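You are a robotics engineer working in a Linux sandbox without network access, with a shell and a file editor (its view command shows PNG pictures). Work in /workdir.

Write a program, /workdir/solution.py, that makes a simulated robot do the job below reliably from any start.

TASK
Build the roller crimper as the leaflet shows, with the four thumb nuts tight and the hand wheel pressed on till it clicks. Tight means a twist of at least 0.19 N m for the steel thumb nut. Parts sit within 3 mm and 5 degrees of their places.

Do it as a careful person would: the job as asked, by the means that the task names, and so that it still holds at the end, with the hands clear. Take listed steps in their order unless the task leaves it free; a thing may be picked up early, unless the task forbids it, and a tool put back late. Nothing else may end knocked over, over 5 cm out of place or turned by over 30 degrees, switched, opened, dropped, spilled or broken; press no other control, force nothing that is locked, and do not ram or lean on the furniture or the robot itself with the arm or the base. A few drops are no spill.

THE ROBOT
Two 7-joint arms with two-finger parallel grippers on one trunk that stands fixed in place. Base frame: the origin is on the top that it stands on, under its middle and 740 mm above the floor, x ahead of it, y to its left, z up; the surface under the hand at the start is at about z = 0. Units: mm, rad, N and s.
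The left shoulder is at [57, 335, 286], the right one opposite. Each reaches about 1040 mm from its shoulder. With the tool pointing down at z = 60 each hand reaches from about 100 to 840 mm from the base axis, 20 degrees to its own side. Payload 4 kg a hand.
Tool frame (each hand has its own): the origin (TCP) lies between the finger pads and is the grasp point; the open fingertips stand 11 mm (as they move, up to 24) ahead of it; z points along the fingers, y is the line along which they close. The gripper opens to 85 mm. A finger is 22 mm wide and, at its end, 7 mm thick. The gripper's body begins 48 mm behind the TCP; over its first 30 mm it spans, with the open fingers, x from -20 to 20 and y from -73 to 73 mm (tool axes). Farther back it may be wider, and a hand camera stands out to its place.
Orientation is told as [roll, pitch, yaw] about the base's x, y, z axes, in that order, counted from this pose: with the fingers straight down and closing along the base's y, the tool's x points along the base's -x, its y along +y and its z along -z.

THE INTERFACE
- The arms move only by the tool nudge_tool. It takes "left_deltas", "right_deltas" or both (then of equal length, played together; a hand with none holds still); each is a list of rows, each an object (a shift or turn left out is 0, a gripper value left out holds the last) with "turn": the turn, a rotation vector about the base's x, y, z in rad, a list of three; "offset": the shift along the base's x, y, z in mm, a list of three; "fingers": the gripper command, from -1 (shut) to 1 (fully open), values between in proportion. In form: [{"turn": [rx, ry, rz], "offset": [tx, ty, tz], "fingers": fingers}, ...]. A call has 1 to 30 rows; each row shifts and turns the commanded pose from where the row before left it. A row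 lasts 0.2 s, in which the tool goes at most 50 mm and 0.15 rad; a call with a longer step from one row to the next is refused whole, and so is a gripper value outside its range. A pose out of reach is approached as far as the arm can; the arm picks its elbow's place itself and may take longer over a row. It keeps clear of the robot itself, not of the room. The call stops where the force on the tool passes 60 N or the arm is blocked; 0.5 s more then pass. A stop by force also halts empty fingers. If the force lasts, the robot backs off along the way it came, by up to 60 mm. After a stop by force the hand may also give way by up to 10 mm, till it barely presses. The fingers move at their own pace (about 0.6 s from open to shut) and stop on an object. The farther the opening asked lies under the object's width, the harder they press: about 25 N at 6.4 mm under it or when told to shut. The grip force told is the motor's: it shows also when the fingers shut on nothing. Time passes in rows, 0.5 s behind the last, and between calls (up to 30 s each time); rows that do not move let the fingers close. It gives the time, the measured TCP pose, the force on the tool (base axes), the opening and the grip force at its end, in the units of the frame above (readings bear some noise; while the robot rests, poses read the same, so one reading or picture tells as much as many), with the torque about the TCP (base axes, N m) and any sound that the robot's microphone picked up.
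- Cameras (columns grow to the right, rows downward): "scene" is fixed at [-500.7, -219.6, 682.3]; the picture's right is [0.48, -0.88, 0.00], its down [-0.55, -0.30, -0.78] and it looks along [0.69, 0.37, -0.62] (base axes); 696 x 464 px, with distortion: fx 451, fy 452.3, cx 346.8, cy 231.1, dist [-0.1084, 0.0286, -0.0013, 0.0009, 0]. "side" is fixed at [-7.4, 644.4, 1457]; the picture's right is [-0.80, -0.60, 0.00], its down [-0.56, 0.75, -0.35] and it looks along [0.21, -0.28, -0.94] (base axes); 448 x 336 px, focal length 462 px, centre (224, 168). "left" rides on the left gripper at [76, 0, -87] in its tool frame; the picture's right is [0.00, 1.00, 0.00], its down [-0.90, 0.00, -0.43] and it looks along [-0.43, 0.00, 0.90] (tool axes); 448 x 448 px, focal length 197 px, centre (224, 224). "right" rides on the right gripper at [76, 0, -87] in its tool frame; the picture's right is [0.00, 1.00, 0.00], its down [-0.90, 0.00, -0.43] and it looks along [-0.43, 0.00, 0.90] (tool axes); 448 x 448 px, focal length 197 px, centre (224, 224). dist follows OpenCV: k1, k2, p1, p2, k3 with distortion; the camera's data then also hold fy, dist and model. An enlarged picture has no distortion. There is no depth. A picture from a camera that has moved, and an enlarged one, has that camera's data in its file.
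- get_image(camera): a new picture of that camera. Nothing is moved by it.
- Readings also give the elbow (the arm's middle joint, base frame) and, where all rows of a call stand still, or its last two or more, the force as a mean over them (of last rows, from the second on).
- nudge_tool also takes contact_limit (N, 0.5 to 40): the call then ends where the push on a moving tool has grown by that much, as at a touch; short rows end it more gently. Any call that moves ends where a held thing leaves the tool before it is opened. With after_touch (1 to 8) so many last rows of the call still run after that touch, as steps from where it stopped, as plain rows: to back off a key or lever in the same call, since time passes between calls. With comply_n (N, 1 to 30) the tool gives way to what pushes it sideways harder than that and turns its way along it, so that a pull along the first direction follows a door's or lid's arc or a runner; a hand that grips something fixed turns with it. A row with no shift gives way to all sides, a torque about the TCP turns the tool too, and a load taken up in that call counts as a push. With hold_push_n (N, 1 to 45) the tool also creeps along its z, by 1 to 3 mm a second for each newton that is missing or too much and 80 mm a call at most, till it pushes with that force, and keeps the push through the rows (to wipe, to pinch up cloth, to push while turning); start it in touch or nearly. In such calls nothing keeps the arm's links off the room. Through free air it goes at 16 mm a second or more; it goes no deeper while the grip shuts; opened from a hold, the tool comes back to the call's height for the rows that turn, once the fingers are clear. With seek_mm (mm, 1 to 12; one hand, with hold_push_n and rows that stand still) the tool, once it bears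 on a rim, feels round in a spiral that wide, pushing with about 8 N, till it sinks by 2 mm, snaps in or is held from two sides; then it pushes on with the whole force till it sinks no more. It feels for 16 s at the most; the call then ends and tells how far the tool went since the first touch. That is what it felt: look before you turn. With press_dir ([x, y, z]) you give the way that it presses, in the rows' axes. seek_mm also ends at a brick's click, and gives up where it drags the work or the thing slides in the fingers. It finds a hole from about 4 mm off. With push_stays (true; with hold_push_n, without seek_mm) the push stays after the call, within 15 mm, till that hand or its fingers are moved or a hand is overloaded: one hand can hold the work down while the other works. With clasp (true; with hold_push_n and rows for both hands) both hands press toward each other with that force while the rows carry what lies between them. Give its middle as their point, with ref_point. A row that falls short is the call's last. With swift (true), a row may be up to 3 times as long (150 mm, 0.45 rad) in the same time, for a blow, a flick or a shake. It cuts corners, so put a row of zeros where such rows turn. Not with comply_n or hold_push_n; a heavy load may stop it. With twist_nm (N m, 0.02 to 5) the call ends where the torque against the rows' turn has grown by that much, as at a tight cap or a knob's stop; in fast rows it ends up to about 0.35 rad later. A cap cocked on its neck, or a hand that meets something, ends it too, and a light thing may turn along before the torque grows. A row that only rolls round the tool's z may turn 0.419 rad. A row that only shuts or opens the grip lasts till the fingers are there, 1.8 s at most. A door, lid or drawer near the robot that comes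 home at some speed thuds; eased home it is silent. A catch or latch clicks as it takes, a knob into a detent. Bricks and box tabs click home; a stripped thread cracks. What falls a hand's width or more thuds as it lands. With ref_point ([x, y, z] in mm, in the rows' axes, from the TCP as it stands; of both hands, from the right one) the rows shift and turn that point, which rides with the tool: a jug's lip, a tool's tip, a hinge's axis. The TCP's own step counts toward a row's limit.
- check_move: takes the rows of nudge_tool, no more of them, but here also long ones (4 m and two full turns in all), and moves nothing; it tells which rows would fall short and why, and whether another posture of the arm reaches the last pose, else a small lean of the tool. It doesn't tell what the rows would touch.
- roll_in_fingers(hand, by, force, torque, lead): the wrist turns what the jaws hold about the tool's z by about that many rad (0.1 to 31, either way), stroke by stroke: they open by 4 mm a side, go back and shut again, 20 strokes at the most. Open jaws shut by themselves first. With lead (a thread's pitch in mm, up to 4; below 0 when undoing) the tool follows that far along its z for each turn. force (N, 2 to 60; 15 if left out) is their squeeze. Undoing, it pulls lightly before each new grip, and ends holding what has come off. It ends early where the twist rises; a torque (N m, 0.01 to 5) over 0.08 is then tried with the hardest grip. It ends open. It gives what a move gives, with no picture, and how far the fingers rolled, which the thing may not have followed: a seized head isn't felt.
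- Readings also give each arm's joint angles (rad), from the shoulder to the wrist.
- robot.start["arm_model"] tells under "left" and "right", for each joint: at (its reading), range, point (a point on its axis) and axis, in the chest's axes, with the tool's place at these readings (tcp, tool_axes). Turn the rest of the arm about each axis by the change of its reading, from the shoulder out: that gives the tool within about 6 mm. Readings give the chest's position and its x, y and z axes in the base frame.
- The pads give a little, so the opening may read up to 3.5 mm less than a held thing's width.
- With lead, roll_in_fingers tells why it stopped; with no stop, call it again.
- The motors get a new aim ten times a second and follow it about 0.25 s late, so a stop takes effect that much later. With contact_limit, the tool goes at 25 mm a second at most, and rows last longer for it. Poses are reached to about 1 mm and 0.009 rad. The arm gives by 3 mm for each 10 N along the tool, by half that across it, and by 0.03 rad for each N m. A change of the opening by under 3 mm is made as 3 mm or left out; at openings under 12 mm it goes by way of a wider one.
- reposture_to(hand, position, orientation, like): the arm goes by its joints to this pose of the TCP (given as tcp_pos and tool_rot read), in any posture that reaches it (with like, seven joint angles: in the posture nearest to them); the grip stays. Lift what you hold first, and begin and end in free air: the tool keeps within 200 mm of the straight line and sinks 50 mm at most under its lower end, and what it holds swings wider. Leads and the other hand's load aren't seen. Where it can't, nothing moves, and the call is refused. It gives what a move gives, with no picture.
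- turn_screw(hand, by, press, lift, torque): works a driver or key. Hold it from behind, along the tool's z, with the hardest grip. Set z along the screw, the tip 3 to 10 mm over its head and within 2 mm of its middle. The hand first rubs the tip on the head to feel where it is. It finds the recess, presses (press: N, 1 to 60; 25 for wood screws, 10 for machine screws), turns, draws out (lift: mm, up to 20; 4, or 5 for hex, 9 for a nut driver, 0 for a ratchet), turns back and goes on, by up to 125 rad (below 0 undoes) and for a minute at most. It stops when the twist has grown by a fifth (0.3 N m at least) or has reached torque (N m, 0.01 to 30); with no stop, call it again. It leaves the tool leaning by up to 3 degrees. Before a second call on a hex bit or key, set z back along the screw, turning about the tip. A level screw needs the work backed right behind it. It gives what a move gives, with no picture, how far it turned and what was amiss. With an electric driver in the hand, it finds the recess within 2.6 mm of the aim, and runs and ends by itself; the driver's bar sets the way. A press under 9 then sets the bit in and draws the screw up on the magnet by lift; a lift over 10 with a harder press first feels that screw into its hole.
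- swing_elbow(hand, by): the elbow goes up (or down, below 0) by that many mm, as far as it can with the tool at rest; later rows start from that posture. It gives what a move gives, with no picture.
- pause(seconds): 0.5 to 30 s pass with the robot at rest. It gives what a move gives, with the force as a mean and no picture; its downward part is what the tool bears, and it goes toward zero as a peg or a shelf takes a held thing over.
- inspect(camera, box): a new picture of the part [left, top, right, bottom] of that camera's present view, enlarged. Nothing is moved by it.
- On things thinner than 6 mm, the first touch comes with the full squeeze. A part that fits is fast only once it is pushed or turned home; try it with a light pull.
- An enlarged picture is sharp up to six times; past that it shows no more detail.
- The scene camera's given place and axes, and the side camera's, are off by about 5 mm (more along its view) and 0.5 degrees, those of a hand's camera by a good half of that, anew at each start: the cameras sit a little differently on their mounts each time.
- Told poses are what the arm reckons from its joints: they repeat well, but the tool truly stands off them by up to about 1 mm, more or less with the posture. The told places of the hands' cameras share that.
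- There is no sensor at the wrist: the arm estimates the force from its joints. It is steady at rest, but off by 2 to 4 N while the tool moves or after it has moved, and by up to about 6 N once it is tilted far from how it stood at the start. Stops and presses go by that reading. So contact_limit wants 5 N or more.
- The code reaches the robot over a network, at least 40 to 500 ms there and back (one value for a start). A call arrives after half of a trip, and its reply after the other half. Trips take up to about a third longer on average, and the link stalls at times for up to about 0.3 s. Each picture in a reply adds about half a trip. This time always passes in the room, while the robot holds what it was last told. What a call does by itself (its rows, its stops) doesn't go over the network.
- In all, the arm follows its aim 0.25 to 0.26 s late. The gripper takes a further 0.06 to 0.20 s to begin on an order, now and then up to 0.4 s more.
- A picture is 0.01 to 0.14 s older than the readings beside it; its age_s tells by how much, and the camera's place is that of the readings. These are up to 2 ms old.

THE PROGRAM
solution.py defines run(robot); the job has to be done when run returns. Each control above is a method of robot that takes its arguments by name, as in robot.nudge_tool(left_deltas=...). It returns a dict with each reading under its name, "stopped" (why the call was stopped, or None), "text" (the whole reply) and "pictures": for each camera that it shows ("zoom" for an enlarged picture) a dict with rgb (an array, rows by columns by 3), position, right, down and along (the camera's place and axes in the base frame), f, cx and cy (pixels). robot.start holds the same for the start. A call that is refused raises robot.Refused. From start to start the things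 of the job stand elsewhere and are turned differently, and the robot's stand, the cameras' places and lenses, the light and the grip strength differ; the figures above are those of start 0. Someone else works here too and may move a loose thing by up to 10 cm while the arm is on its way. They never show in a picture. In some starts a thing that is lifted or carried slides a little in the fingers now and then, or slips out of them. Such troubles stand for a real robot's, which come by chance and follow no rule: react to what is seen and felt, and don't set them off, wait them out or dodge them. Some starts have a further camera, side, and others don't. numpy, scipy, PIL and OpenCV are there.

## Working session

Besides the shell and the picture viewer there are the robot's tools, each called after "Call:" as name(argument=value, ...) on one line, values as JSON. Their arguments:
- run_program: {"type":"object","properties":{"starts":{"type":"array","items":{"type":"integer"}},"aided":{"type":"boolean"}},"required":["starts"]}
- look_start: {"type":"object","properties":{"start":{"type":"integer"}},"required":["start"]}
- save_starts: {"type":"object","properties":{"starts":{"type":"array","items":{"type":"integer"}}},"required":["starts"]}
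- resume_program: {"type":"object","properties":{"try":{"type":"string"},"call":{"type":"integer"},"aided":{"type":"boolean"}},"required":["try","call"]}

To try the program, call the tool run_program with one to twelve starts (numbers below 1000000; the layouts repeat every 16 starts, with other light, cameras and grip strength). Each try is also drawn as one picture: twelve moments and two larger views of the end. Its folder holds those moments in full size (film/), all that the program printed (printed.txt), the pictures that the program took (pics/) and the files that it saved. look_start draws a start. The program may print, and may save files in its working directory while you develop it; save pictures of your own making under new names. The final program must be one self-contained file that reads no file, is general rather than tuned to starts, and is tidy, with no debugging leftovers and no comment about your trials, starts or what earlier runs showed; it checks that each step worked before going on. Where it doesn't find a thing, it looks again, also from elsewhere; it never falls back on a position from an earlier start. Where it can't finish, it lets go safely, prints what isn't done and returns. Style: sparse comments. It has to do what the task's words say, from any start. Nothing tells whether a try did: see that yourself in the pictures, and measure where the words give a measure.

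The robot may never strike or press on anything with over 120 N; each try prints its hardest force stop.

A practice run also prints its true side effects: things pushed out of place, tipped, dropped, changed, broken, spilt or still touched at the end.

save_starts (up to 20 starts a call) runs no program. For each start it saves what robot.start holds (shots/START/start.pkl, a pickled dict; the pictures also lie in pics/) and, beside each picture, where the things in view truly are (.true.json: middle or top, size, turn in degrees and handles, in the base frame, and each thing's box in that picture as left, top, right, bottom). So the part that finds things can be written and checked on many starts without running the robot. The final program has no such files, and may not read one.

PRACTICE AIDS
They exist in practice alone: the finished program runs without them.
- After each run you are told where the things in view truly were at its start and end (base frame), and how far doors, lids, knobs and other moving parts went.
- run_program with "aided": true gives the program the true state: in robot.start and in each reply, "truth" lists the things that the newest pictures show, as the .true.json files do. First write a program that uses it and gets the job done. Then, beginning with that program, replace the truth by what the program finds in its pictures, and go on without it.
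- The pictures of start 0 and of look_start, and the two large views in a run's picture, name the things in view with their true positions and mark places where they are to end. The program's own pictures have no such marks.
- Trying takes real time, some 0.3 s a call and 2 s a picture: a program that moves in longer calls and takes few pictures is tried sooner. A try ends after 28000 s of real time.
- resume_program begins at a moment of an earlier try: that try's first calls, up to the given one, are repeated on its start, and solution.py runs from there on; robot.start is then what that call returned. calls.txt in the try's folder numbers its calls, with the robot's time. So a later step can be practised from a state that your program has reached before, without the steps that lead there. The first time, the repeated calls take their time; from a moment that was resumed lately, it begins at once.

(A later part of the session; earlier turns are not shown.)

Call:
run_program(starts=[255,256,257,258,259,260,261,262,263,264,280,296])

```text
start 255: the program ran to its end; ended at 1836 s after 491 calls; force stops 0; side effects: none; picture: runs/066_start255/film.png
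truly, at the start (base frame, mm): lower bearing block middle [424.0, -125.0, 13.0], turned -82.0 degrees; lower bearing block middle [633.0, -90.0, 13.0], turned -93.0 degrees; plain roller middle [333.0, 334.0, 23.0], turned -91.0 degrees; double bearing block middle [516.0, -120.0, 15.0], turned 53.0 degrees; double bearing block middle [221.0, 154.0, 15.0], turned 2.0 degrees; drive roller middle [449.0, 439.0, 23.0], turned -89.0 degrees; bearing cap middle [431.0, -43.0, 14.0], turned -44.0 degrees; bearing cap middle [374.0, -303.0, 14.0], turned -104.0 degrees; spring bush middle [273.0, -33.0, 8.0], turned 166.0 degrees; spring bush middle [449.0, -202.0, 8.0], turned 74.0 degrees; spring bush middle [488.0, -29.0, 8.0], turned 165.0 degrees; spring bush middle [491.0, 77.0, 8.0], turned 159.0 degrees; feed table middle [380.0, 506.0, 20.0], turned 3.0 degrees; depth stop middle [473.0, 572.0, 26.0], turned 6.0 degrees; steel thumb nut middle [272.0, -167.0, 7.0], turned 37.0 degrees; steel thumb nut middle [138.0, 107.0, 7.0], turned -8.0 degrees
truly, at the end (base frame, mm): lower bearing block middle [368.0, 27.0, 23.0], turned -90.0 degrees; lower bearing block middle [368.0, 272.0, 23.0], turned 90.0 degrees; plain roller middle [367.0, 151.0, 36.0], turned 0.0 degrees; double bearing block middle [367.0, 272.0, 51.0], turned 90.0 degrees; double bearing block middle [368.0, 27.0, 51.0], turned -90.0 degrees; drive roller middle [368.0, 140.0, 66.0], turned -180.0 degrees; bearing cap middle [367.0, 28.0, 80.0], turned -90.0 degrees; bearing cap middle [367.0, 272.0, 80.0], turned -90.0 degrees; spring bush middle [392.0, 272.0, 102.0], turned -144.0 degrees; spring bush middle [342.0, 272.0, 102.0], turned 125.0 degrees; spring bush middle [393.0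, 28.0, 102.0], turned 172.0 degrees; spring bush middle [343.0, 28.0, 102.0], turned 169.0 degrees; feed table middle [314.0, 150.0, 30.0], turned -90.0 degrees; depth stop middle [413.0, 150.0, 36.0], turned -90.0 degrees; steel thumb nut middle [392.0, 272.0, 117.0], turned 29.0 degrees; steel thumb nut middle [342.0, 272.0, 117.0], turned -44.0 degrees
Trying again: the bearing cap slipped out of the fingers.
DONE

start 256: the program ran to its end; ended at 2480 s after 767 calls; force stops 0; side effects: crimp nut0 on the floor; picture: runs/066_start256/film.png
truly, at the start (base frame, mm): lower bearing block middle [84.0, 67.0, 13.0], turned 91.0 degrees; lower bearing block middle [289.0, -310.0, 13.0], turned -86.0 degrees; plain roller middle [482.0, 266.0, 23.0], turned -135.0 degrees; double bearing block middle [210.0, -29.0, 15.0], turned -49.0 degrees; double bearing block middle [181.0, 153.0, 15.0], turned 70.0 degrees; drive roller middle [585.0, 280.0, 23.0], turned -133.0 degrees; bearing cap middle [484.0, 67.0, 14.0], turned 143.0 degrees; bearing cap middle [56.0, -150.0, 14.0], turned -1.0 degrees; spring bush middle [22.0, 163.0, 8.0], turned -7.0 degrees; spring bush middle [37.0, -245.0, 8.0], turned 126.0 degrees; spring bush middle [-53.0, -183.0, 8.0], turned -48.0 degrees; spring bush middle [95.0, -37.0, 8.0], turned -28.0 degrees; feed table middle [475.0, 499.0, 20.0], turned -133.0 degrees; depth stop middle [732.0, 396.0, 26.0], turned 54.0 degrees; steel thumb nut middle [-96.0, 0.0, 7.0], turned -41.0 degrees; steel thumb nut middle [-72.0, 105.0, 7.0], turned -161.0 degrees
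truly, at the end (base frame, mm): lower bearing block middle [453.0, 215.0, 23.0], turned -135.0 degrees; lower bearing block middle [279.0, 42.0, 23.0], turned 45.0 degrees; plain roller middle [366.0, 129.0, 36.0], turned -45.0 degrees; double bearing block middle [279.0, 42.0, 51.0], turned 45.0 degrees; double bearing block middle [453.0, 215.0, 51.0], turned 45.0 degrees; drive roller middle [359.0, 122.0, 66.0], turned 135.0 degrees; bearing cap middle [280.0, 43.0, 80.0], turned -135.0 degrees; bearing cap middle [453.0, 215.0, 80.0], turned 45.0 degrees; spring bush middle [470.0, 197.0, 102.0], turned -122.0 degrees; spring bush middle [262.0, 60.0, 102.0], turned 12.0 degrees; spring bush middle [297.0, 25.0, 102.0], turned 37.0 degrees; spring bush middle [434.0, 233.0, 102.0], turned 17.0 degrees; feed table middle [475.0, 499.0, 20.0], turned -133.0 degrees; depth stop middle [732.0, 396.0, 26.0], turned 54.0 degrees; steel thumb nut middle [297.0, 25.0, 117.0], turned -81.0 degrees; steel thumb nut middle [434.0, 233.0, 117.0], turned -104.0 degrees
Trying again: the thumb nut slipped out of the fingers.
Trying again: the thumb nut needs a new look.
Trying again: the thumb nut is out of reach.
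Trying again: the thumb nut is not found.
FAILED Trouble('the thumb nut could not be fitted')

start 257: the program ran to its end; ended at 1942 s after 514 calls; force stops 0; side effects: none; picture: runs/066_start257/film.png
truly, at the start (base frame, mm): lower bearing block middle [493.0, 192.0, 13.0], turned -171.0 degrees; lower bearing block middle [487.0, -26.0, 13.0], turned -2.0 degrees; plain roller middle [364.0, 346.0, 23.0], turned -86.0 degrees; double bearing block middle [160.0, -135.0, 15.0], turned 165.0 degrees; double bearing block middle [173.0, 96.0, 15.0], turned 105.0 degrees; drive roller middle [432.0, 420.0, 23.0], turned -87.0 degrees; bearing cap middle [95.0, -236.0, 14.0], turned 163.0 degrees; bearing cap middle [412.0, -176.0, 14.0], turned 1.0 degrees; spring bush middle [410.0, -81.0, 8.0], turned 32.0 degrees; spring bush middle [221.0, -267.0, 8.0], turned 122.0 degrees; spring bush middle [491.0, 61.0, 8.0], turned 50.0 degrees; spring bush middle [508.0, -356.0, 8.0], turned 9.0 degrees; feed table middle [349.0, 525.0, 20.0], turned 179.0 degrees; depth stop middle [487.0, 658.0, 26.0], turned 18.0 degrees; steel thumb nut middle [310.0, -255.0, 7.0], turned 159.0 degrees; steel thumb nut middle [432.0, -382.0, 7.0], turned -37.0 degrees
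truly, at the end (base frame, mm): lower bearing block middle [368.0, 28.0, 23.0], turned 90.0 degrees; lower bearing block middle [367.0, 273.0, 23.0], turned 90.0 degrees; plain roller middle [368.0, 150.0, 36.0], turned -180.0 degrees; double bearing block middle [367.0, 273.0, 51.0], turned -90.0 degrees; double bearing block middle [368.0, 28.0, 51.0], turned 90.0 degrees; drive roller middle [368.0, 140.0, 66.0], turned -180.0 degrees; bearing cap middle [367.0, 29.0, 80.0], turned 90.0 degrees; bearing cap middle [367.0, 272.0, 80.0], turned 90.0 degrees; spring bush middle [392.0, 272.0, 102.0], turned 60.0 degrees; spring bush middle [342.0, 272.0, 102.0], turned -157.0 degrees; spring bush middle [393.0, 29.0, 102.0], turned 38.0 degrees; spring bush middle [343.0, 29.0, 102.0], turned 61.0 degrees; feed table middle [314.0, 149.0, 30.0], turned 90.0 degrees; depth stop middle [413.0, 150.0, 36.0], turned -90.0 degrees; steel thumb nut middle [342.0, 272.0, 117.0], turned -178.0 degrees; steel thumb nut middle [343.0, 28.0, 117.0], turned 11.0 degrees
Trying again: the bearing cap slipped out of the fingers.
Trying again: the spring bush could not be picked up where it lay.
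Trying again: the thumb nut slipped out of the fingers.
Trying again: the depth stop slipped out of the fingers.
DONE

start 258: the program ran to its end; ended at 1889 s after 480 calls; force stops 0; side effects: none; picture: runs/066_start258/film.png
truly, at the start (base frame, mm): lower bearing block middle [180.0, -86.0, 13.0], turned -49.0 degrees; lower bearing block middle [494.0, -191.0, 13.0], turned -61.0 degrees; plain roller middle [296.0, 334.0, 23.0], turned -86.0 degrees; double bearing block middle [242.0, -327.0, 15.0], turned 70.0 degrees; double bearing block middle [486.0, -20.0, 15.0], turned -151.0 degrees; drive roller middle [380.0, 420.0, 23.0], turned -87.0 degrees; bearing cap middle [352.0, -284.0, 14.0], turned 62.0 degrees; bearing cap middle [543.0, -265.0, 14.0], turned -32.0 degrees; spring bush middle [437.0, -122.0, 8.0], turned -145.0 degrees; spring bush middle [230.0, 49.0, 8.0], turned 64.0 degrees; spring bush middle [484.0, -134.0, 8.0], turned -153.0 degrees; spring bush middle [196.0, -177.0, 8.0], turned 37.0 degrees; feed table middle [366.0, 491.0, 20.0], turned -1.0 degrees; depth stop middle [383.0, 648.0, 26.0], turned -70.0 degrees; steel thumb nut middle [111.0, -170.0, 7.0], turned 0.0 degrees; steel thumb nut middle [246.0, -103.0, 7.0], turned 30.0 degrees
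truly, at the end (base frame, mm): lower bearing block middle [367.0, 273.0, 23.0], turned 90.0 degrees; lower bearing block middle [367.0, 28.0, 23.0], turned -90.0 degrees; plain roller middle [367.0, 150.0, 36.0], turned 0.0 degrees; double bearing block middle [367.0, 28.0, 51.0], turned 90.0 degrees; double bearing block middle [367.0, 273.0, 51.0], turned -90.0 degrees; drive roller middle [367.0, 140.0, 66.0], turned -180.0 degrees; bearing cap middle [367.0, 272.0, 80.0], turned 91.0 degrees; bearing cap middle [368.0, 28.0, 80.0], turned -90.0 degrees; spring bush middle [341.0, 273.0, 102.0], turned -114.0 degrees; spring bush middle [393.0, 29.0, 102.0], turned 53.0 degrees; spring bush middle [391.0, 272.0, 102.0], turned -127.0 degrees; spring bush middle [342.0, 28.0, 102.0], turned 68.0 degrees; feed table middle [313.0, 150.0, 30.0], turned -90.0 degrees; depth stop middle [412.0, 150.0, 36.0], turned 90.0 degrees; steel thumb nut middle [393.0, 28.0, 117.0], turned -83.0 degrees; steel thumb nut middle [391.0, 272.0, 117.0], turned 52.0 degrees
Trying again: the drive roller slipped out of the fingers.
Trying again: the spring bush could not be picked up where it lay.
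DONE

start 259: the program ran to its end; ended at 6399 s after 3262 calls; force stops 0; side effects: none; picture: runs/066_start259/film.png
truly, at the start (base frame, mm): lower bearing block middle [163.0, -280.0, 13.0], turned 25.0 degrees; lower bearing block middle [113.0, -30.0, 13.0], turned -93.0 degrees; plain roller middle [266.0, 344.0, 23.0], turned -98.0 degrees; double bearing block middle [105.0, 144.0, 15.0], turned -138.0 degrees; double bearing block middle [386.0, -286.0, 15.0], turned -32.0 degrees; drive roller middle [318.0, 417.0, 23.0], turned -93.0 degrees; bearing cap middle [133.0, -181.0, 14.0], turned -69.0 degrees; bearing cap middle [544.0, -116.0, 14.0], turned -123.0 degrees; spring bush middle [291.0, -79.0, 8.0], turned 105.0 degrees; spring bush middle [245.0, -69.0, 8.0], turned -33.0 degrees; spring bush middle [460.0, -164.0, 8.0], turned 16.0 degrees; feed table middle [211.0, 633.0, 20.0], turned -177.0 degrees; depth stop middle [113.0, 496.0, 26.0], turned -2.0 degrees; steel thumb nut middle [36.0, -177.0, 7.0], turned 112.0 degrees; steel thumb nut middle [342.0, -65.0, 7.0], turned -98.0 degrees; steel thumb nut middle [283.0, -287.0, 7.0], turned -108.0 degrees
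truly, at the end (base frame, mm): lower bearing block middle [268.0, 273.0, 23.0], turned -90.0 degrees; lower bearing block middle [268.0, 27.0, 23.0], turned -90.0 degrees; plain roller middle [267.0, 150.0, 36.0], turned 180.0 degrees; double bearing block middle [268.0, 273.0, 51.0], turned 90.0 degrees; double bearing block middle [268.0, 27.0, 51.0], turned -90.0 degrees; drive roller middle [268.0, 140.0, 66.0], turned 180.0 degrees; bearing cap middle [268.0, 272.0, 80.0], turned -90.0 degrees; bearing cap middle [268.0, 28.0, 80.0], turned 90.0 degrees; spring bush middle [243.0, 272.0, 102.0], turned -2.0 degrees; spring bush middle [294.0, 272.0, 102.0], turned 173.0 degrees; feed table middle [211.0, 633.0, 20.0], turned -177.0 degrees; depth stop middle [113.0, 496.0, 26.0], turned -2.0 degrees; steel thumb nut middle [293.0, 272.0, 117.0], turned -107.0 degrees; steel thumb nut middle [293.0, 28.0, 117.0], turned -110.0 degrees; steel thumb nut middle [243.0, 28.0, 117.0], turned -126.0 degrees; steel thumb nut middle [243.0, 272.0, 117.0], turned -166.0 degrees
Trying again: the bearing cap could not be picked up where it lay.
Trying again: the hand does not get onto a thumb nut.
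Trying again: the thumb nut is not found.
Trying again: the thumb nut could not be picked up where it lay.
FAILED Trouble('the thumb nut could not be fitted')

start 260: the program ran to its end; ended at 1623 s after 429 calls; force stops 0; side effects: none; picture: runs/066_start260/film.png
truly, at the start (base frame, mm): lower bearing block middle [132.0, -208.0, 13.0], turned -21.0 degrees; lower bearing block middle [196.0, 63.0, 13.0], turned 57.0 degrees; plain roller middle [377.0, 340.0, 23.0], turned -90.0 degrees; double bearing block middle [548.0, -314.0, 15.0], turned 39.0 degrees; double bearing block middle [582.0, -186.0, 15.0], turned -47.0 degrees; drive roller middle [422.0, 434.0, 23.0], turned -88.0 degrees; bearing cap middle [483.0, -231.0, 14.0], turned -178.0 degrees; bearing cap middle [189.0, -59.0, 14.0], turned 50.0 degrees; spring bush middle [496.0, 106.0, 8.0], turned -47.0 degrees; spring bush middle [345.0, -154.0, 8.0], turned 69.0 degrees; spring bush middle [165.0, -306.0, 8.0], turned -150.0 degrees; spring bush middle [299.0, -96.0, 8.0], turned 161.0 degrees; feed table middle [368.0, 492.0, 20.0], turned 0.0 degrees; depth stop middle [351.0, 598.0, 26.0], turned -18.0 degrees; steel thumb nut middle [376.0, -43.0, 7.0], turned -153.0 degrees; steel thumb nut middle [243.0, -147.0, 7.0], turned 136.0 degrees
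truly, at the end (base frame, mm): lower bearing block middle [368.0, 273.0, 23.0], turned -90.0 degrees; lower bearing block middle [368.0, 27.0, 23.0], turned -90.0 degrees; plain roller middle [368.0, 150.0, 36.0], turned -180.0 degrees; double bearing block middle [367.0, 273.0, 51.0], turned 90.0 degrees; double bearing block middle [368.0, 27.0, 51.0], turned -90.0 degrees; drive roller middle [368.0, 139.0, 66.0], turned -180.0 degrees; bearing cap middle [368.0, 29.0, 80.0], turned 90.0 degrees; bearing cap middle [366.0, 272.0, 80.0], turned 90.0 degrees; spring bush middle [343.0, 28.0, 102.0], turned -37.0 degrees; spring bush middle [392.0, 272.0, 102.0], turned 120.0 degrees; spring bush middle [342.0, 272.0, 102.0], turned -140.0 degrees; spring bush middle [393.0, 29.0, 102.0], turned 170.0 degrees; feed table middle [314.0, 149.0, 30.0], turned -90.0 degrees; depth stop middle [413.0, 150.0, 36.0], turned -89.0 degrees; steel thumb nut middle [342.0, 272.0, 117.0], turned -148.0 degrees; steel thumb nut middle [343.0, 28.0, 117.0], turned 145.0 degrees
DONE

start 261: the program ran to its end; ended at 1622 s after 439 calls; force stops 0; side effects: none; picture: runs/066_start261/film.png
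truly, at the start (base frame, mm): lower bearing block middle [379.0, -390.0, 13.0], turned 11.0 degrees; lower bearing block middle [334.0, -283.0, 13.0], turned 160.0 degrees; plain roller middle [372.0, 334.0, 23.0], turned -93.0 degrees; double bearing block middle [206.0, -332.0, 15.0], turned -83.0 degrees; double bearing block middle [514.0, -276.0, 15.0], turned 68.0 degrees; drive roller middle [364.0, 437.0, 23.0], turned -91.0 degrees; bearing cap middle [212.0, -92.0, 14.0], turned -96.0 degrees; bearing cap middle [637.0, -128.0, 14.0], turned -29.0 degrees; spring bush middle [487.0, 93.0, 8.0], turned 14.0 degrees; spring bush middle [426.0, -98.0, 8.0], turned -167.0 degrees; spring bush middle [461.0, -72.0, 8.0], turned 76.0 degrees; spring bush middle [248.0, -226.0, 8.0], turned 108.0 degrees; feed table middle [368.0, 492.0, 20.0], turned 0.0 degrees; depth stop middle [392.0, 624.0, 26.0], turned 114.0 degrees; steel thumb nut middle [240.0, 54.0, 7.0], turned 174.0 degrees; steel thumb nut middle [370.0, -149.0, 7.0], turned 148.0 degrees
truly, at the end (base frame, mm): lower bearing block middle [368.0, 28.0, 23.0], turned 90.0 degrees; lower bearing block middle [368.0, 273.0, 23.0], turned -90.0 degrees; plain roller middle [368.0, 150.0, 36.0], turned 180.0 degrees; double bearing block middle [368.0, 272.0, 51.0], turned -90.0 degrees; double bearing block middle [368.0, 28.0, 51.0], turned 90.0 degrees; drive roller middle [368.0, 140.0, 66.0], turned 180.0 degrees; bearing cap middle [368.0, 272.0, 80.0], turned -90.0 degrees; bearing cap middle [368.0, 28.0, 80.0], turned 90.0 degrees; spring bush middle [343.0, 28.0, 102.0], turned 25.0 degrees; spring bush middle [343.0, 273.0, 102.0], turned -138.0 degrees; spring bush middle [393.0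, 272.0, 102.0], turned 105.0 degrees; spring bush middle [393.0, 28.0, 102.0], turned 138.0 degrees; feed table middle [314.0, 150.0, 30.0], turned -90.0 degrees; depth stop middle [413.0, 150.0, 36.0], turned -90.0 degrees; steel thumb nut middle [393.0, 272.0, 117.0], turned -170.0 degrees; steel thumb nut middle [393.0, 28.0, 117.0], turned 126.0 degrees
DONE

start 262: the program ran to its end; ended at 1763 s after 471 calls; force stops 0; side effects: none; picture: runs/066_start262/film.png
truly, at the start (base frame, mm): lower bearing block middle [92.0, 139.0, 13.0], turned -82.0 degrees; lower bearing block middle [185.0, 238.0, 13.0], turned 39.0 degrees; plain roller middle [479.0, 304.0, 23.0], turned -137.0 degrees; double bearing block middle [106.0, -172.0, 15.0], turned 96.0 degrees; double bearing block middle [158.0, -44.0, 15.0], turned 130.0 degrees; drive roller middle [597.0, 274.0, 23.0], turned -139.0 degrees; bearing cap middle [-118.0, -45.0, 14.0], turned 31.0 degrees; bearing cap middle [301.0, -257.0, 14.0], turned 67.0 degrees; spring bush middle [275.0, -31.0, 8.0], turned -99.0 degrees; spring bush middle [252.0, -288.0, 8.0], turned -41.0 degrees; spring bush middle [255.0, -199.0, 8.0], turned -140.0 degrees; spring bush middle [372.0, -20.0, 8.0], turned -81.0 degrees; feed table middle [591.0, 371.0, 20.0], turned -42.0 degrees; depth stop middle [724.0, 399.0, 26.0], turned -107.0 degrees; steel thumb nut middle [4.0, 173.0, 7.0], turned 156.0 degrees; steel thumb nut middle [83.0, -92.0, 7.0], turned -174.0 degrees
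truly, at the end (base frame, mm): lower bearing block middle [453.0, 215.0, 23.0], turned -135.0 degrees; lower bearing block middle [280.0, 42.0, 23.0], turned -135.0 degrees; plain roller middle [366.0, 129.0, 36.0], turned -45.0 degrees; double bearing block middle [452.0, 216.0, 51.0], turned 45.0 degrees; double bearing block middle [280.0, 42.0, 51.0], turned -135.0 degrees; drive roller middle [359.0, 123.0, 66.0], turned 135.0 degrees; bearing cap middle [452.0, 216.0, 80.0], turned 45.0 degrees; bearing cap middle [280.0, 42.0, 80.0], turned 45.0 degrees; spring bush middle [434.0, 232.0, 102.0], turned -34.0 degrees; spring bush middle [297.0, 25.0, 102.0], turned -18.0 degrees; spring bush middle [262.0, 60.0, 102.0], turned -116.0 degrees; spring bush middle [470.0, 198.0, 102.0], turned -76.0 degrees; feed table middle [328.0, 167.0, 30.0], turned 45.0 degrees; depth stop middle [398.0, 97.0, 36.0], turned -135.0 degrees; steel thumb nut middle [262.0, 60.0, 117.0], turned 12.0 degrees; steel thumb nut middle [470.0, 198.0, 117.0], turned -121.0 degrees
Trying again: the lower bearing block could not be picked up where it lay.
DONE

start 263: the program ran to its end; ended at 1814 s after 502 calls; force stops 0; side effects: none; picture: runs/066_start263/film.png
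truly, at the start (base frame, mm): lower bearing block middle [219.0, 0.0, 13.0], turned -171.0 degrees; lower bearing block middle [132.0, 245.0, 13.0], turned 138.0 degrees; plain roller middle [309.0, 393.0, 23.0], turned -90.0 degrees; double bearing block middle [440.0, 149.0, 15.0], turned 151.0 degrees; double bearing block middle [4.0, -113.0, 15.0], turned -152.0 degrees; drive roller middle [366.0, 460.0, 23.0], turned -93.0 degrees; bearing cap middle [174.0, -328.0, 14.0], turned -142.0 degrees; bearing cap middle [227.0, -96.0, 14.0], turned -19.0 degrees; spring bush middle [531.0, -59.0, 8.0], turned 161.0 degrees; spring bush middle [434.0, 346.0, 8.0], turned -32.0 degrees; spring bush middle [372.0, -72.0, 8.0], turned 175.0 degrees; spring bush middle [475.0, -80.0, 8.0], turned -10.0 degrees; feed table middle [343.0, 540.0, 20.0], turned -13.0 degrees; depth stop middle [336.0, 650.0, 26.0], turned -148.0 degrees; steel thumb nut middle [438.0, 73.0, 7.0], turned 95.0 degrees; steel thumb nut middle [234.0, -370.0, 7.0], turned 69.0 degrees
truly, at the end (base frame, mm): lower bearing block middle [318.0, 78.0, 23.0], turned -90.0 degrees; lower bearing block middle [318.0, 322.0, 23.0], turned -90.0 degrees; plain roller middle [318.0, 200.0, 36.0], turned -180.0 degrees; double bearing block middle [318.0, 78.0, 51.0], turned 90.0 degrees; double bearing block middle [318.0, 323.0, 51.0], turned -90.0 degrees; drive roller middle [318.0, 190.0, 66.0], turned 180.0 degrees; bearing cap middle [318.0, 322.0, 80.0], turned 90.0 degrees; bearing cap middle [318.0, 78.0, 80.0], turned 90.0 degrees; spring bush middle [293.0, 322.0, 102.0], turned 132.0 degrees; spring bush middle [293.0, 79.0, 102.0], turned -81.0 degrees; spring bush middle [342.0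, 322.0, 102.0], turned 41.0 degrees; feed table middle [264.0, 201.0, 30.0], turned -90.0 degrees; depth stop middle [363.0, 201.0, 36.0], turned 90.0 degrees; steel thumb nut middle [343.0, 78.0, 117.0], turned 75.0 degrees; steel thumb nut middle [343.0, 322.0, 117.0], turned 148.0 degrees; steel thumb nut middle [293.0, 322.0, 117.0], turned 137.0 degrees
Trying again: the bearing cap could not be picked up where it lay.
Trying again: the bearing cap could not be picked up where it lay.
DONE

start 264: the program ran to its end; ended at 1978 s after 511 calls; force stops 0; side effects: none; picture: runs/066_start264/film.png
truly, at the start (base frame, mm): lower bearing block middle [82.0, -123.0, 13.0], turned -118.0 degrees; lower bearing block middle [340.0, -191.0, 13.0], turned 153.0 degrees; plain roller middle [209.0, 98.0, 23.0], turned -83.0 degrees; double bearing block middle [156.0, -601.0, 15.0], turned -85.0 degrees; double bearing block middle [318.0, -322.0, 15.0], turned -133.0 degrees; drive roller middle [261.0, 190.0, 23.0], turned -93.0 degrees; bearing cap middle [428.0, -576.0, 14.0], turned -82.0 degrees; bearing cap middle [326.0, -508.0, 14.0], turned 31.0 degrees; spring bush middle [388.0, -345.0, 8.0], turned -14.0 degrees; spring bush middle [97.0, -534.0, 8.0], turned -24.0 degrees; spring bush middle [-66.0, -371.0, 8.0], turned -91.0 degrees; spring bush middle [358.0, -427.0, 8.0], turned 16.0 degrees; feed table middle [224.0, 258.0, 20.0], turned -179.0 degrees; depth stop middle [201.0, 392.0, 26.0], turned -178.0 degrees; steel thumb nut middle [160.0, -421.0, 7.0], turned -138.0 degrees; steel thumb nut middle [96.0, -247.0, 7.0], turned -127.0 degrees
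truly, at the end (base frame, mm): lower bearing block middle [219.0, -222.0, 23.0], turned -90.0 degrees; lower bearing block middle [217.0, 23.0, 23.0], turned -90.0 degrees; plain roller middle [218.0, -100.0, 36.0], turned 0.0 degrees; double bearing block middle [218.0, -222.0, 51.0], turned -90.0 degrees; double bearing block middle [218.0, 23.0, 51.0], turned -90.0 degrees; drive roller middle [218.0, -110.0, 66.0], turned 180.0 degrees; bearing cap middle [218.0, 22.0, 80.0], turned -91.0 degrees; bearing cap middle [218.0, -221.0, 80.0], turned 90.0 degrees; spring bush middle [243.0, 22.0, 102.0], turned -25.0 degrees; spring bush middle [243.0, -222.0, 102.0], turned 86.0 degrees; spring bush middle [193.0, -221.0, 102.0], turned 79.0 degrees; feed table middle [163.0, -100.0, 30.0], turned -90.0 degrees; depth stop middle [263.0, -99.0, 36.0], turned 90.0 degrees; steel thumb nut middle [243.0, -222.0, 117.0], turned 129.0 degrees; steel thumb nut middle [193.0, -222.0, 117.0], turned 123.0 degrees; steel thumb nut middle [193.0, 22.0, 117.0], turned -99.0 degrees
Trying again: the double bearing block could not be picked up where it lay.
Trying again: the hand wheel could not be picked up where it lay.
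DONE

start 280: the program ran to its end; ended at 2368 s after 620 calls; force stops 0; side effects: none; picture: runs/066_start280/film.png
truly, at the start (base frame, mm): lower bearing block middle [82.0, -123.0, 13.0], turned -118.0 degrees; lower bearing block middle [340.0, -191.0, 13.0], turned 153.0 degrees; plain roller middle [209.0, 98.0, 23.0], turned -83.0 degrees; double bearing block middle [156.0, -601.0, 15.0], turned -85.0 degrees; double bearing block middle [318.0, -322.0, 15.0], turned -133.0 degrees; drive roller middle [261.0, 190.0, 23.0], turned -93.0 degrees; bearing cap middle [428.0, -576.0, 14.0], turned -82.0 degrees; bearing cap middle [326.0, -508.0, 14.0], turned 31.0 degrees; spring bush middle [388.0, -345.0, 8.0], turned -14.0 degrees; spring bush middle [97.0, -534.0, 8.0], turned -24.0 degrees; spring bush middle [-66.0, -371.0, 8.0], turned -91.0 degrees; spring bush middle [358.0, -427.0, 8.0], turned 16.0 degrees; feed table middle [224.0, 258.0, 20.0], turned -179.0 degrees; depth stop middle [201.0, 392.0, 26.0], turned -178.0 degrees; steel thumb nut middle [160.0, -421.0, 7.0], turned -138.0 degrees; steel thumb nut middle [96.0, -247.0, 7.0], turned -127.0 degrees
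truly, at the end (base frame, mm): lower bearing block middle [218.0, -222.0, 23.0], turned -90.0 degrees; lower bearing block middle [218.0, 23.0, 23.0], turned -90.0 degrees; plain roller middle [218.0, -99.0, 36.0], turned 0.0 degrees; double bearing block middle [217.0, 23.0, 51.0], turned -90.0 degrees; double bearing block middle [218.0, -222.0, 51.0], turned -90.0 degrees; drive roller middle [218.0, -109.0, 66.0], turned -180.0 degrees; bearing cap middle [218.0, -221.0, 80.0], turned 90.0 degrees; bearing cap middle [218.0, 23.0, 80.0], turned 90.0 degrees; spring bush middle [243.0, 22.0, 102.0], turned -24.0 degrees; spring bush middle [243.0, -222.0, 102.0], turned 90.0 degrees; spring bush middle [193.0, -221.0, 102.0], turned 80.0 degrees; spring bush middle [192.0, 22.0, 102.0], turned 100.0 degrees; feed table middle [164.0, -99.0, 30.0], turned -90.0 degrees; depth stop middle [263.0, -100.0, 36.0], turned 90.0 degrees; steel thumb nut middle [193.0, -222.0, 117.0], turned 91.0 degrees; steel thumb nut middle [243.0, 22.0, 117.0], turned 96.0 degrees
Trying again: the double bearing block slipped out of the fingers.
Trying again: the spring bush slipped out of the fingers.
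Trying again: the hand wheel could not be picked up where it lay.
Trying again: the hand wheel needs a new look.
DONE

start 296: the program ran to its end; ended at 1769 s after 480 calls; force stops 0; side effects: none; picture: runs/066_start296/film.png
truly, at the start (base frame, mm): lower bearing block middle [82.0, -123.0, 13.0], turned -118.0 degrees; lower bearing block middle [340.0, -191.0, 13.0], turned 153.0 degrees; plain roller middle [209.0, 98.0, 23.0], turned -83.0 degrees; double bearing block middle [156.0, -601.0, 15.0], turned -85.0 degrees; double bearing block middle [318.0, -322.0, 15.0], turned -133.0 degrees; drive roller middle [261.0, 190.0, 23.0], turned -93.0 degrees; bearing cap middle [428.0, -576.0, 14.0], turned -82.0 degrees; bearing cap middle [326.0, -508.0, 14.0], turned 31.0 degrees; spring bush middle [388.0, -345.0, 8.0], turned -14.0 degrees; spring bush middle [97.0, -534.0, 8.0], turned -24.0 degrees; spring bush middle [-66.0, -371.0, 8.0], turned -91.0 degrees; spring bush middle [358.0, -427.0, 8.0], turned 16.0 degrees; feed table middle [224.0, 258.0, 20.0], turned -179.0 degrees; depth stop middle [201.0, 392.0, 26.0], turned -178.0 degrees; steel thumb nut middle [160.0, -421.0, 7.0], turned -138.0 degrees; steel thumb nut middle [96.0, -247.0, 7.0], turned -127.0 degrees
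truly, at the end (base frame, mm): lower bearing block middle [218.0, -222.0, 23.0], turned -90.0 degrees; lower bearing block middle [217.0, 23.0, 23.0], turned -90.0 degrees; plain roller middle [217.0, -100.0, 36.0], turned 0.0 degrees; double bearing block middle [217.0, -223.0, 51.0], turned -90.0 degrees; double bearing block middle [218.0, 23.0, 51.0], turned -90.0 degrees; drive roller middle [218.0, -110.0, 66.0], turned 180.0 degrees; bearing cap middle [217.0, -222.0, 80.0], turned 90.0 degrees; bearing cap middle [218.0, 22.0, 80.0], turned 90.0 degrees; spring bush middle [243.0, 22.0, 102.0], turned -24.0 degrees; spring bush middle [242.0, -222.0, 102.0], turned 113.0 degrees; spring bush middle [192.0, -221.0, 102.0], turned 79.0 degrees; spring bush middle [192.0, 22.0, 102.0], turned 105.0 degrees; feed table middle [163.0, -100.0, 30.0], turned -90.0 degrees; depth stop middle [263.0, -100.0, 36.0], turned 90.0 degrees; steel thumb nut middle [242.0, -222.0, 117.0], turned 122.0 degrees; steel thumb nut middle [192.0, -222.0, 117.0], turned 117.0 degrees
Trying again: the lower bearing block slipped out of the fingers.
DONE
```

```bash
cd /workdir; grep -n "Trying\|poise\|claim" runs/066_start259/log.txt | cut -c1-120 | head -40; n=$(grep -n "poise" runs/066_start259/log.txt | head -1 | cut -d: -f1); sed -n "$((n-16)),$((n+40))p" runs/066_start259/log.txt | cut -c1-170; grep -c poise runs/066_*/log.txt
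```

```text
92:Trying again: the bearing cap could not be picked up where it lay.
199:poise 6.268749428056216 2.602989803604686
200:poise 7.1974256011964 1.8939952383974457
201:poise 8.216059329866951 1.2760280534407344
202:poise 8.913053742789048 0.6681229796136954
203:poise 7.11523490776196 0.024585094182252694
204:Trying again: the hand does not get onto a thumb nut.
593:Trying again: the thumb nut is not found.
852:Trying again: the thumb nut could not be picked up where it lay.
1233:Trying again: the thumb nut is not found.
1620:Trying again: the thumb nut is not found.
1904:Trying again: the thumb nut is not found.
   STOP 1407.8 err [0. 0. 0.] [0. 0. 0.] z 142.5 F [ 0.1  0.5 -0.6] w 24.8 stopped in row 7 (right hand): the force on the tool changed by as much as was asked; the comma
   insert 0.0 0.0 left [0.15 0.62 6.35] 1407.8 err [0. 0. 0.] [0. 0. 0.] z 142.5 F [ 0.1  0.5 -0.6] w 24.8 stopped in row 7 (right hand): the force on the tool changed by
   rolled 38.3 of 6.4 q [ 1.28  0.91 -0.03  0.99  0.03  1.25  1.23] 0.3 the twist at the wrist rose to the torque asked for
   rolled 39.8 of 6.4 q [ 1.43  0.92 -0.37  1.    0.3   1.27  2.62] 0.45 None
   rolled 40.8 of 6.4 q [ 1.34  0.9  -0.16  0.99  0.13  1.25  1.75] 0.25 None
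   rolled 43.2 of 6.4 q [ 1.16  0.93  0.29  0.97 -0.24  1.27 -0.07] 0.3 the twist at the wrist rose to the torque asked for
   rolled 44.7 of 6.4 q [ 1.43  0.92 -0.37  1.    0.31  1.28  2.62] 0.45 None
   rolled 44.7 of 6.4 q [ 1.3   0.91 -0.05  0.99  0.04  1.25  1.32] 0.25 the twist at the wrist rose to the torque asked for
## thumb nut call 396 t 1711.9
plan thumb nut left [  33. -179.    7.] 1.84 0.2 47.0 lift True [-2.  0. 21.]
   fitted 87 0.71 0.85 [1.82 2.92 0.  ]
   shut 1745.2 err [-0.5 -0.4  1.2] [-2. -4.  2.] z 29.3 F [-0.1 -0.4  1.5] w 24.8  
   in hand 88 0.48 [ 0.94 -0.54  0.24] [ 1.91  0.82 -0.  ]
   slid 89 0.49 [-0.97 -0.02  2.22] [28.06  3.27 -0.  ]
   plate 90 0.99 [ 0.32 -0.45] [-3.44]
   insert 0.0 0.0 left [-0.29 -0.18  6.44] 1761.8 err [0. 0. 0.] [ 0. -0.  0.] z 145.5 F [-2.   0.7  6.1] w 24.4  
poise 6.268749428056216 2.602989803604686
poise 7.1974256011964 1.8939952383974457
poise 8.216059329866951 1.2760280534407344
poise 8.913053742789048 0.6681229796136954
poise 7.11523490776196 0.024585094182252694
Trying again: the hand does not get onto a thumb nut.
## thumb nut call 431 t 2003.5
held up [ 0.34  1.51 -2.35  2.37  0.93  2.05  3.06] [ 0.17 -0.01  0.    2.12 -0.    1.03  0.69] [285.3 265.8 151.5] [322.62 374.71 234.79]
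   why 2010.8 err [0. 0. 0.] [-0. -0. -0.] z 151.5 F [-0.4  1.2 -0.5] w 84.8  
Looking from elsewhere: the left arm was held up on its way.
held up [ 0.32  1.5  -2.36  2.37  0.92  2.05  3.07] [-0.36  0.34  0.    1.79  0.06  1.36  0.14] [282.8 261.5 154.4] [349.64 239.65 226.31]
   why 2017.3 err [0. 0. 0.] [ 0. -0.  0.] z 154.4 F [-0.3  1.3 -0.5] w 85.2  
Looking from elsewhere: the left arm was held up on its way.
held up [ 0.29  1.49 -2.37  2.37  0.9   2.05  3.06] [-0.7  -0.15  0.    2.25 -0.    1.05 -0.18] [279.8 258.  157.7] [219.16 195.52 234.79]
   why 2023.8 err [0. 0. 0.] [ 0. -0. -0.] z 157.7 F [ 0.1  0.5 -0.1] w 85.2  
Looking from elsewhere: the left arm was held up on its way.
   overview 91 [[195.0, 292.0], [211.0, 284.0], [285.0, 226.0]]
held up [ 0.28  1.48 -2.37  2.37  0.9   2.05  3.06] [-0.74  0.46  0.    2.02 -0.09  1.01 -0.16] [279.  257.2 158.9] [248.52 127.5  126.15]
   why 2032.6 err [0. 0. 0.] [ 0. -0. -0.] z 158.9 F [-0.9  0.3 -0.7] w 85.2  
Looking from elsewhere: the left arm was held up on its way.
held up [ 0.53  1.73 -2.45  2.11  1.23  2.05  3.06] [ 0.06  0.37  0.    2.17 -0.56  0.7  -1.06] [387.8 241.1 166.7] [388.88 242.75 126.15]
   why 2040.4 err [0. 0. 0.] [-0. -0. -0.] z 166.7 F [-0.3  0.   1.8] w 85.2  
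Looking from elsewhere: the left arm was held up on its way.
held up [ 0.41  1.58 -2.39  2.23  1.04  2.05  3.06] [-0.68  0.33  0.    2.15  0.    0.65 -1.2 ] [321.8 240.5 167.6] [315.69 123.66 124.79]
   why 2047.2 err [0. 0. 0.] [ 0. -0. -0.] z 167.6 F [-1.6 -0.2  0.6] w 85.2  
Looking from elsewhere: the left arm was held up on its way.
held up [ 0.42  1.58 -2.4   2.23  1.03  2.05  3.07] [ 0.35 -0.03  0.    2.3  -0.    0.87  0.87] [320.1 244.2 170.3] [274.22 407.95 194.44]
   why 2054.9 err [0. 0. 0.] [-0.  0. -0.] z 170.3 F [ 0.1 -0.2 -0.4] w 85.2  
Looking from elsewhere: the left arm was held up on its way.
held up [ 0.38  1.57 -2.42  2.25  1.    2.05  3.06] [-1.51 -0.01  0.    2.4   0.02  1.1   0.05] [311.4 236.8 171.7] [ 72.46 226.76 185.55]
   why 2061.4 err [0. 0. 0.] [0. 0. 0.] z 171.7 F [ 0.  -0.2 -0.3] w 85.2  
Looking from elsewhere: the left arm was held up on its way.
held up [ 0.41  1.57 -2.41  2.23  1.01  2.05  3.06] [-0.76  0.3   0.    2.31 -0.11  0.88 -0.16] [317.5 242.2 173.5] [174.22 186.11 126.15]
   why 2067.9 err [0. 0. 0.] [ 0. -0. -0.] z 173.5 F [ 0.  -1.2  1. ] w 85.2  
Looking from elsewhere: the left arm was held up on its way.
held up [ 0.41  1.56 -2.42  2.24  1.    2.04  3.07] [-0.04  0.32  0.    2.28  0.21  0.87  0.32] [314.9 242.2 176.6] [261.73 372.76 126.15]
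   why 2075.6 err [0. 0. 0.] [-0. -0. -0.] z 176.6 F [ 0.3 -0.7  0.1] w 85.2  
Looking from elsewhere: the left arm was held up on its way.
held up [ 0.41  1.55 -2.43  2.25  0.99  2.04  3.06] [0.67 0.11 0.   2.27 0.06 1.11 0.11] [311.7 243.2 178.9] [175.64 440.56 185.55]
   why 2082.0 err [0. 0. 0.] [ 0. -0.  0.] z 178.9 F [ 0.6 -0.6 -0.4] w 85.2  
Looking from elsewhere: the left arm was held up on its way.
runs/066_start255/log.txt:0
runs/066_start256/log.txt:0
runs/066_start257/log.txt:0
runs/066_start258/log.txt:0
runs/066_start259/log.txt:5
runs/066_start260/log.txt:0
runs/066_start261/log.txt:0
runs/066_start262/log.txt:0
runs/066_start263/log.txt:0
runs/066_start264/log.txt:0
runs/066_start280/log.txt:0
runs/066_start296/log.txt:0
```

```bash
cd /workdir && n=$(grep -n "thumb nut slipped" runs/066_start256/log.txt | head -1 | cut -d: -f1); sed -n "$((n-6)),$((n+60))p" runs/066_start256/log.txt | cut -c1-190
```

```text
   confirm 64 0.81 [-0.01  0.89 -0.03] [-4.73  2.43  0.  ]
## thumb nut call 276 t 617.1
plan thumb nut left [ 259. -110.    7.] 0.02 0.0 47.0 lift True [ 0.  0. 19.]
   fitted 65 0.73 0.9 [-4.92 -1.32  0.  ]
   shut 646.5 err [-1.   0.3 -0.3] [ 4. -0.  4.] z 26.1 F [ 0.4  1.8 -0.6] w 25.2  
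   STOP 651.5 err [0. 0. 0.] [ 0. -0. -0.] z 158.2 F [-0.9  1.8  1.8] w 0.0 stopped in row 8 (left hand): the held thing left the tool; the commanded pose is now the measured one ['heard: th
Trying again: the thumb nut slipped out of the fingers.
## thumb nut call 284 t 651.5
   overview 66 [[392.0, 58.0], [133.0, 63.0]]
   wide 67 [394.8  59.   15. ] 0.88
   wide 68 [394.8  59.   15. ] 1.62
   wide 69 [394.8  59.   15. ] 2.54
   examine 70 thumb nut 0.6 [0.69 0.45 0.45] [397.66  59.7   16.73] [0.   0.01 1.  ] askew
   examine 71 thumb nut 0.6 [0.69 0.45 0.45] [397.66  59.7   16.73] [0.   0.01 1.  ] askew
   examine 72 thumb nut 0.6 [0.69 0.45 0.45] [397.66  59.7   16.73] [0.   0.01 1.  ] askew
plan thumb nut left [398.  60.  17.] 6.03 0.01 47.0 lift False [ 0.  0. 21.]
   fitted 73 0.71 [] [-0.15 -0.01  0.52]
   shut 703.8 err [ 0.  -0.2 -0. ] [ 2. -4. -5.] z 38.1 F [1.4 0.6 1.6] w 24.9  
pass on [221.66  -9.89   7.  ] [0. 0. 1.] 0
   STOP 719.2 err [0. 0. 0.] [-0.  0. -0.] z 28.1 F [-1.   2.4  1.7] w 24.9 stopped in row 9 (left hand): the force on the tool changed by as much as was asked; the commanded pose now li 
   set down 0.2 719.2 err [0. 0. 0.] [-0.  0. -0.] z 28.1 F [-1.   2.4  1.7] w 24.9 stopped in row 9 (left hand): the force on the tool changed by as much as was asked; the commanded pose no
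Trying again: the thumb nut needs a new look.
## thumb nut call 306 t 722.2
   overview 74 [[223.0, -9.0]]
   wide 75 [223.54  -7.33   3.  ] 0.91
   wide 76 [223.54  -7.33   3.  ] 1.79
   wide 77 [223.37  -7.97   5.  ] 2.6
   examine 78 thumb nut 0.76 [0.82 0.44 0.44] [222.74 -10.36   6.7 ] [-0.  0.  1.] 
   examine 79 thumb nut 0.76 [0.82 0.44 0.44] [222.74 -10.36   6.7 ] [-0.  0.  1.] 
   examine 80 thumb nut 0.76 [0.82 0.44 0.44] [222.74 -10.36   6.7 ] [-0.  0.  1.] 
plan thumb nut left [223. -10.   7.] 0.11 0.0 39.0 lift True [ 0.  0. 19.]
   fitted 81 0.86 0.91 [-0.09 -0.04  0.  ]
   shut 772.0 err [-0.1  0.2  0.4] [-3.  2. -3.] z 26.5 F [-1.7  0.4  2.1] w 24.9  
   in hand 82 0.66 [-0.53 -0.58 -1.37] [-6.86 -2.09 -0.  ]
   slid 83 0.66 [-0.52 -0.45 -1.54] [-5.94 -2.54 -0.  ]
   plate 84 0.99 [-0.65  0.56] [0.95]
   insert 0.0 0.0 left [-0.7  -0.24  6.23] 783.3 err [ 0.2 -0.2  2.9] [-6. -6. -2.] z 144.4 F [-1.7  0.9  5.8] w 24.1  
   rolled 38.2 of 6.2 q [-0.04  0.53 -0.39  1.8   0.25  0.87  0.82] 0.3 the twist at the wrist rose to the torque asked for
   rolled 39.7 of 6.2 q [ 0.24  0.66 -0.85  1.79  0.6   0.97  2.25] 0.45 None
   rolled 40.0 of 6.2 q [ 0.06  0.56 -0.55  1.8   0.36  0.89  1.29] 0.25 the twist at the wrist rose to the torque asked for
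## thumb nut call 347 t 1014.1
plan thumb nut left [ 305. -176.    7.] 0.2 0.0 47.0 lift True [ 0.  0. 19.]
   fitted 85 0.76 0.9 [-4.86 -0.94  0.  ]
   shut 1041.9 err [0.2 0.3 0.7] [-0.  0.  2.] z 27.1 F [ 0.3 -0.7  1.3] w 25.2  
   in hand 86 0.71 [-0.92 -0.31  0.18] [ -6.45 -20.39  -0.  ]
   slid 87 0.71 [-0.54  0.26 -0.6 ] [  7.61 -30.76   0.57]
   plate 88 0.99 [-0.61  0.63] [1.13]
   insert 0.0 0.0 left [-0.25  0.18  6.01] 1053.6 err [-0.3 -0.2  2.3] [ 1. -3.  7.] z 142.9 F [-2.2  0.9  4.7] w 25.2  
   rolled 41.2 of 6.0 q [ 0.24  0.51 -0.68  1.94  0.43  0.84  1.43] 0.3 the twist at the wrist rose to the torque asked for
   rolled 42.7 of 6.0 q [ 0.38  0.6  -0.92  1.94  0.6   0.91  2.2 ] 0.45 None
   rolled 42.7 of 6.0 q [ 0.13  0.47 -0.52  1.95  0.32  0.81  1.03] 0.25 the twist at the wrist rose to the torque asked for
## thumb nut call 379 t 1299.5
plan thumb nut left [-77. 103.   7.] 1.75 0.1 47.0 lift True [-1.  0. 22.]
   fitted 89 0.72 0.9 [5.46 1.16 0.  ]
   shut 1327.8 err [ 0.   0.  -0.5] [ 6.  1. -7.] z 28.3 F [1.5 0.8 1.2] w 24.4  
unwind left [ 0.65  0.08 -2.17  1.8   0.07  1.39 -0.02]
unwind left [ 0.91  0.14 -1.92  1.8   0.13  1.39 -0.13]
unwind left [ 1.26  0.28 -1.85  1.8   0.27  1.42 -0.34]
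   in hand 90 0.64 [-1.87  0.92  0.46] [-5.25  0.57  0.  ]
   slid 91 0.66 [-1.69  0.78  0.23] [-12.86  -1.58   0.26]
   plate 92 0.99 [-0.48 -0.15] [0.83]
   insert 0.0 0.0 left [-0.78  0.51  6.77] 1350.2 err [ 0.4 -0.6  2.3] [ 2.  2. -2.] z 144.6 F [-0.8  0.6  6.1] w 24.4  
   rolled 45.7 of 6.8 q [-0.21  0.66 -1.05  1.94  0.7   0.97  2.1 ] 0.45 None
   rolled 45.7 of 6.8 q [-0.43  0.51 -0.66  1.94  0.41  0.83  0.93] 0.25 the twist at the wrist rose to the torque asked for
## thumb nut call 418 t 1640.9
Trying again: the thumb nut is out of reach.
## thumb nut call 418 t 1640.9
```

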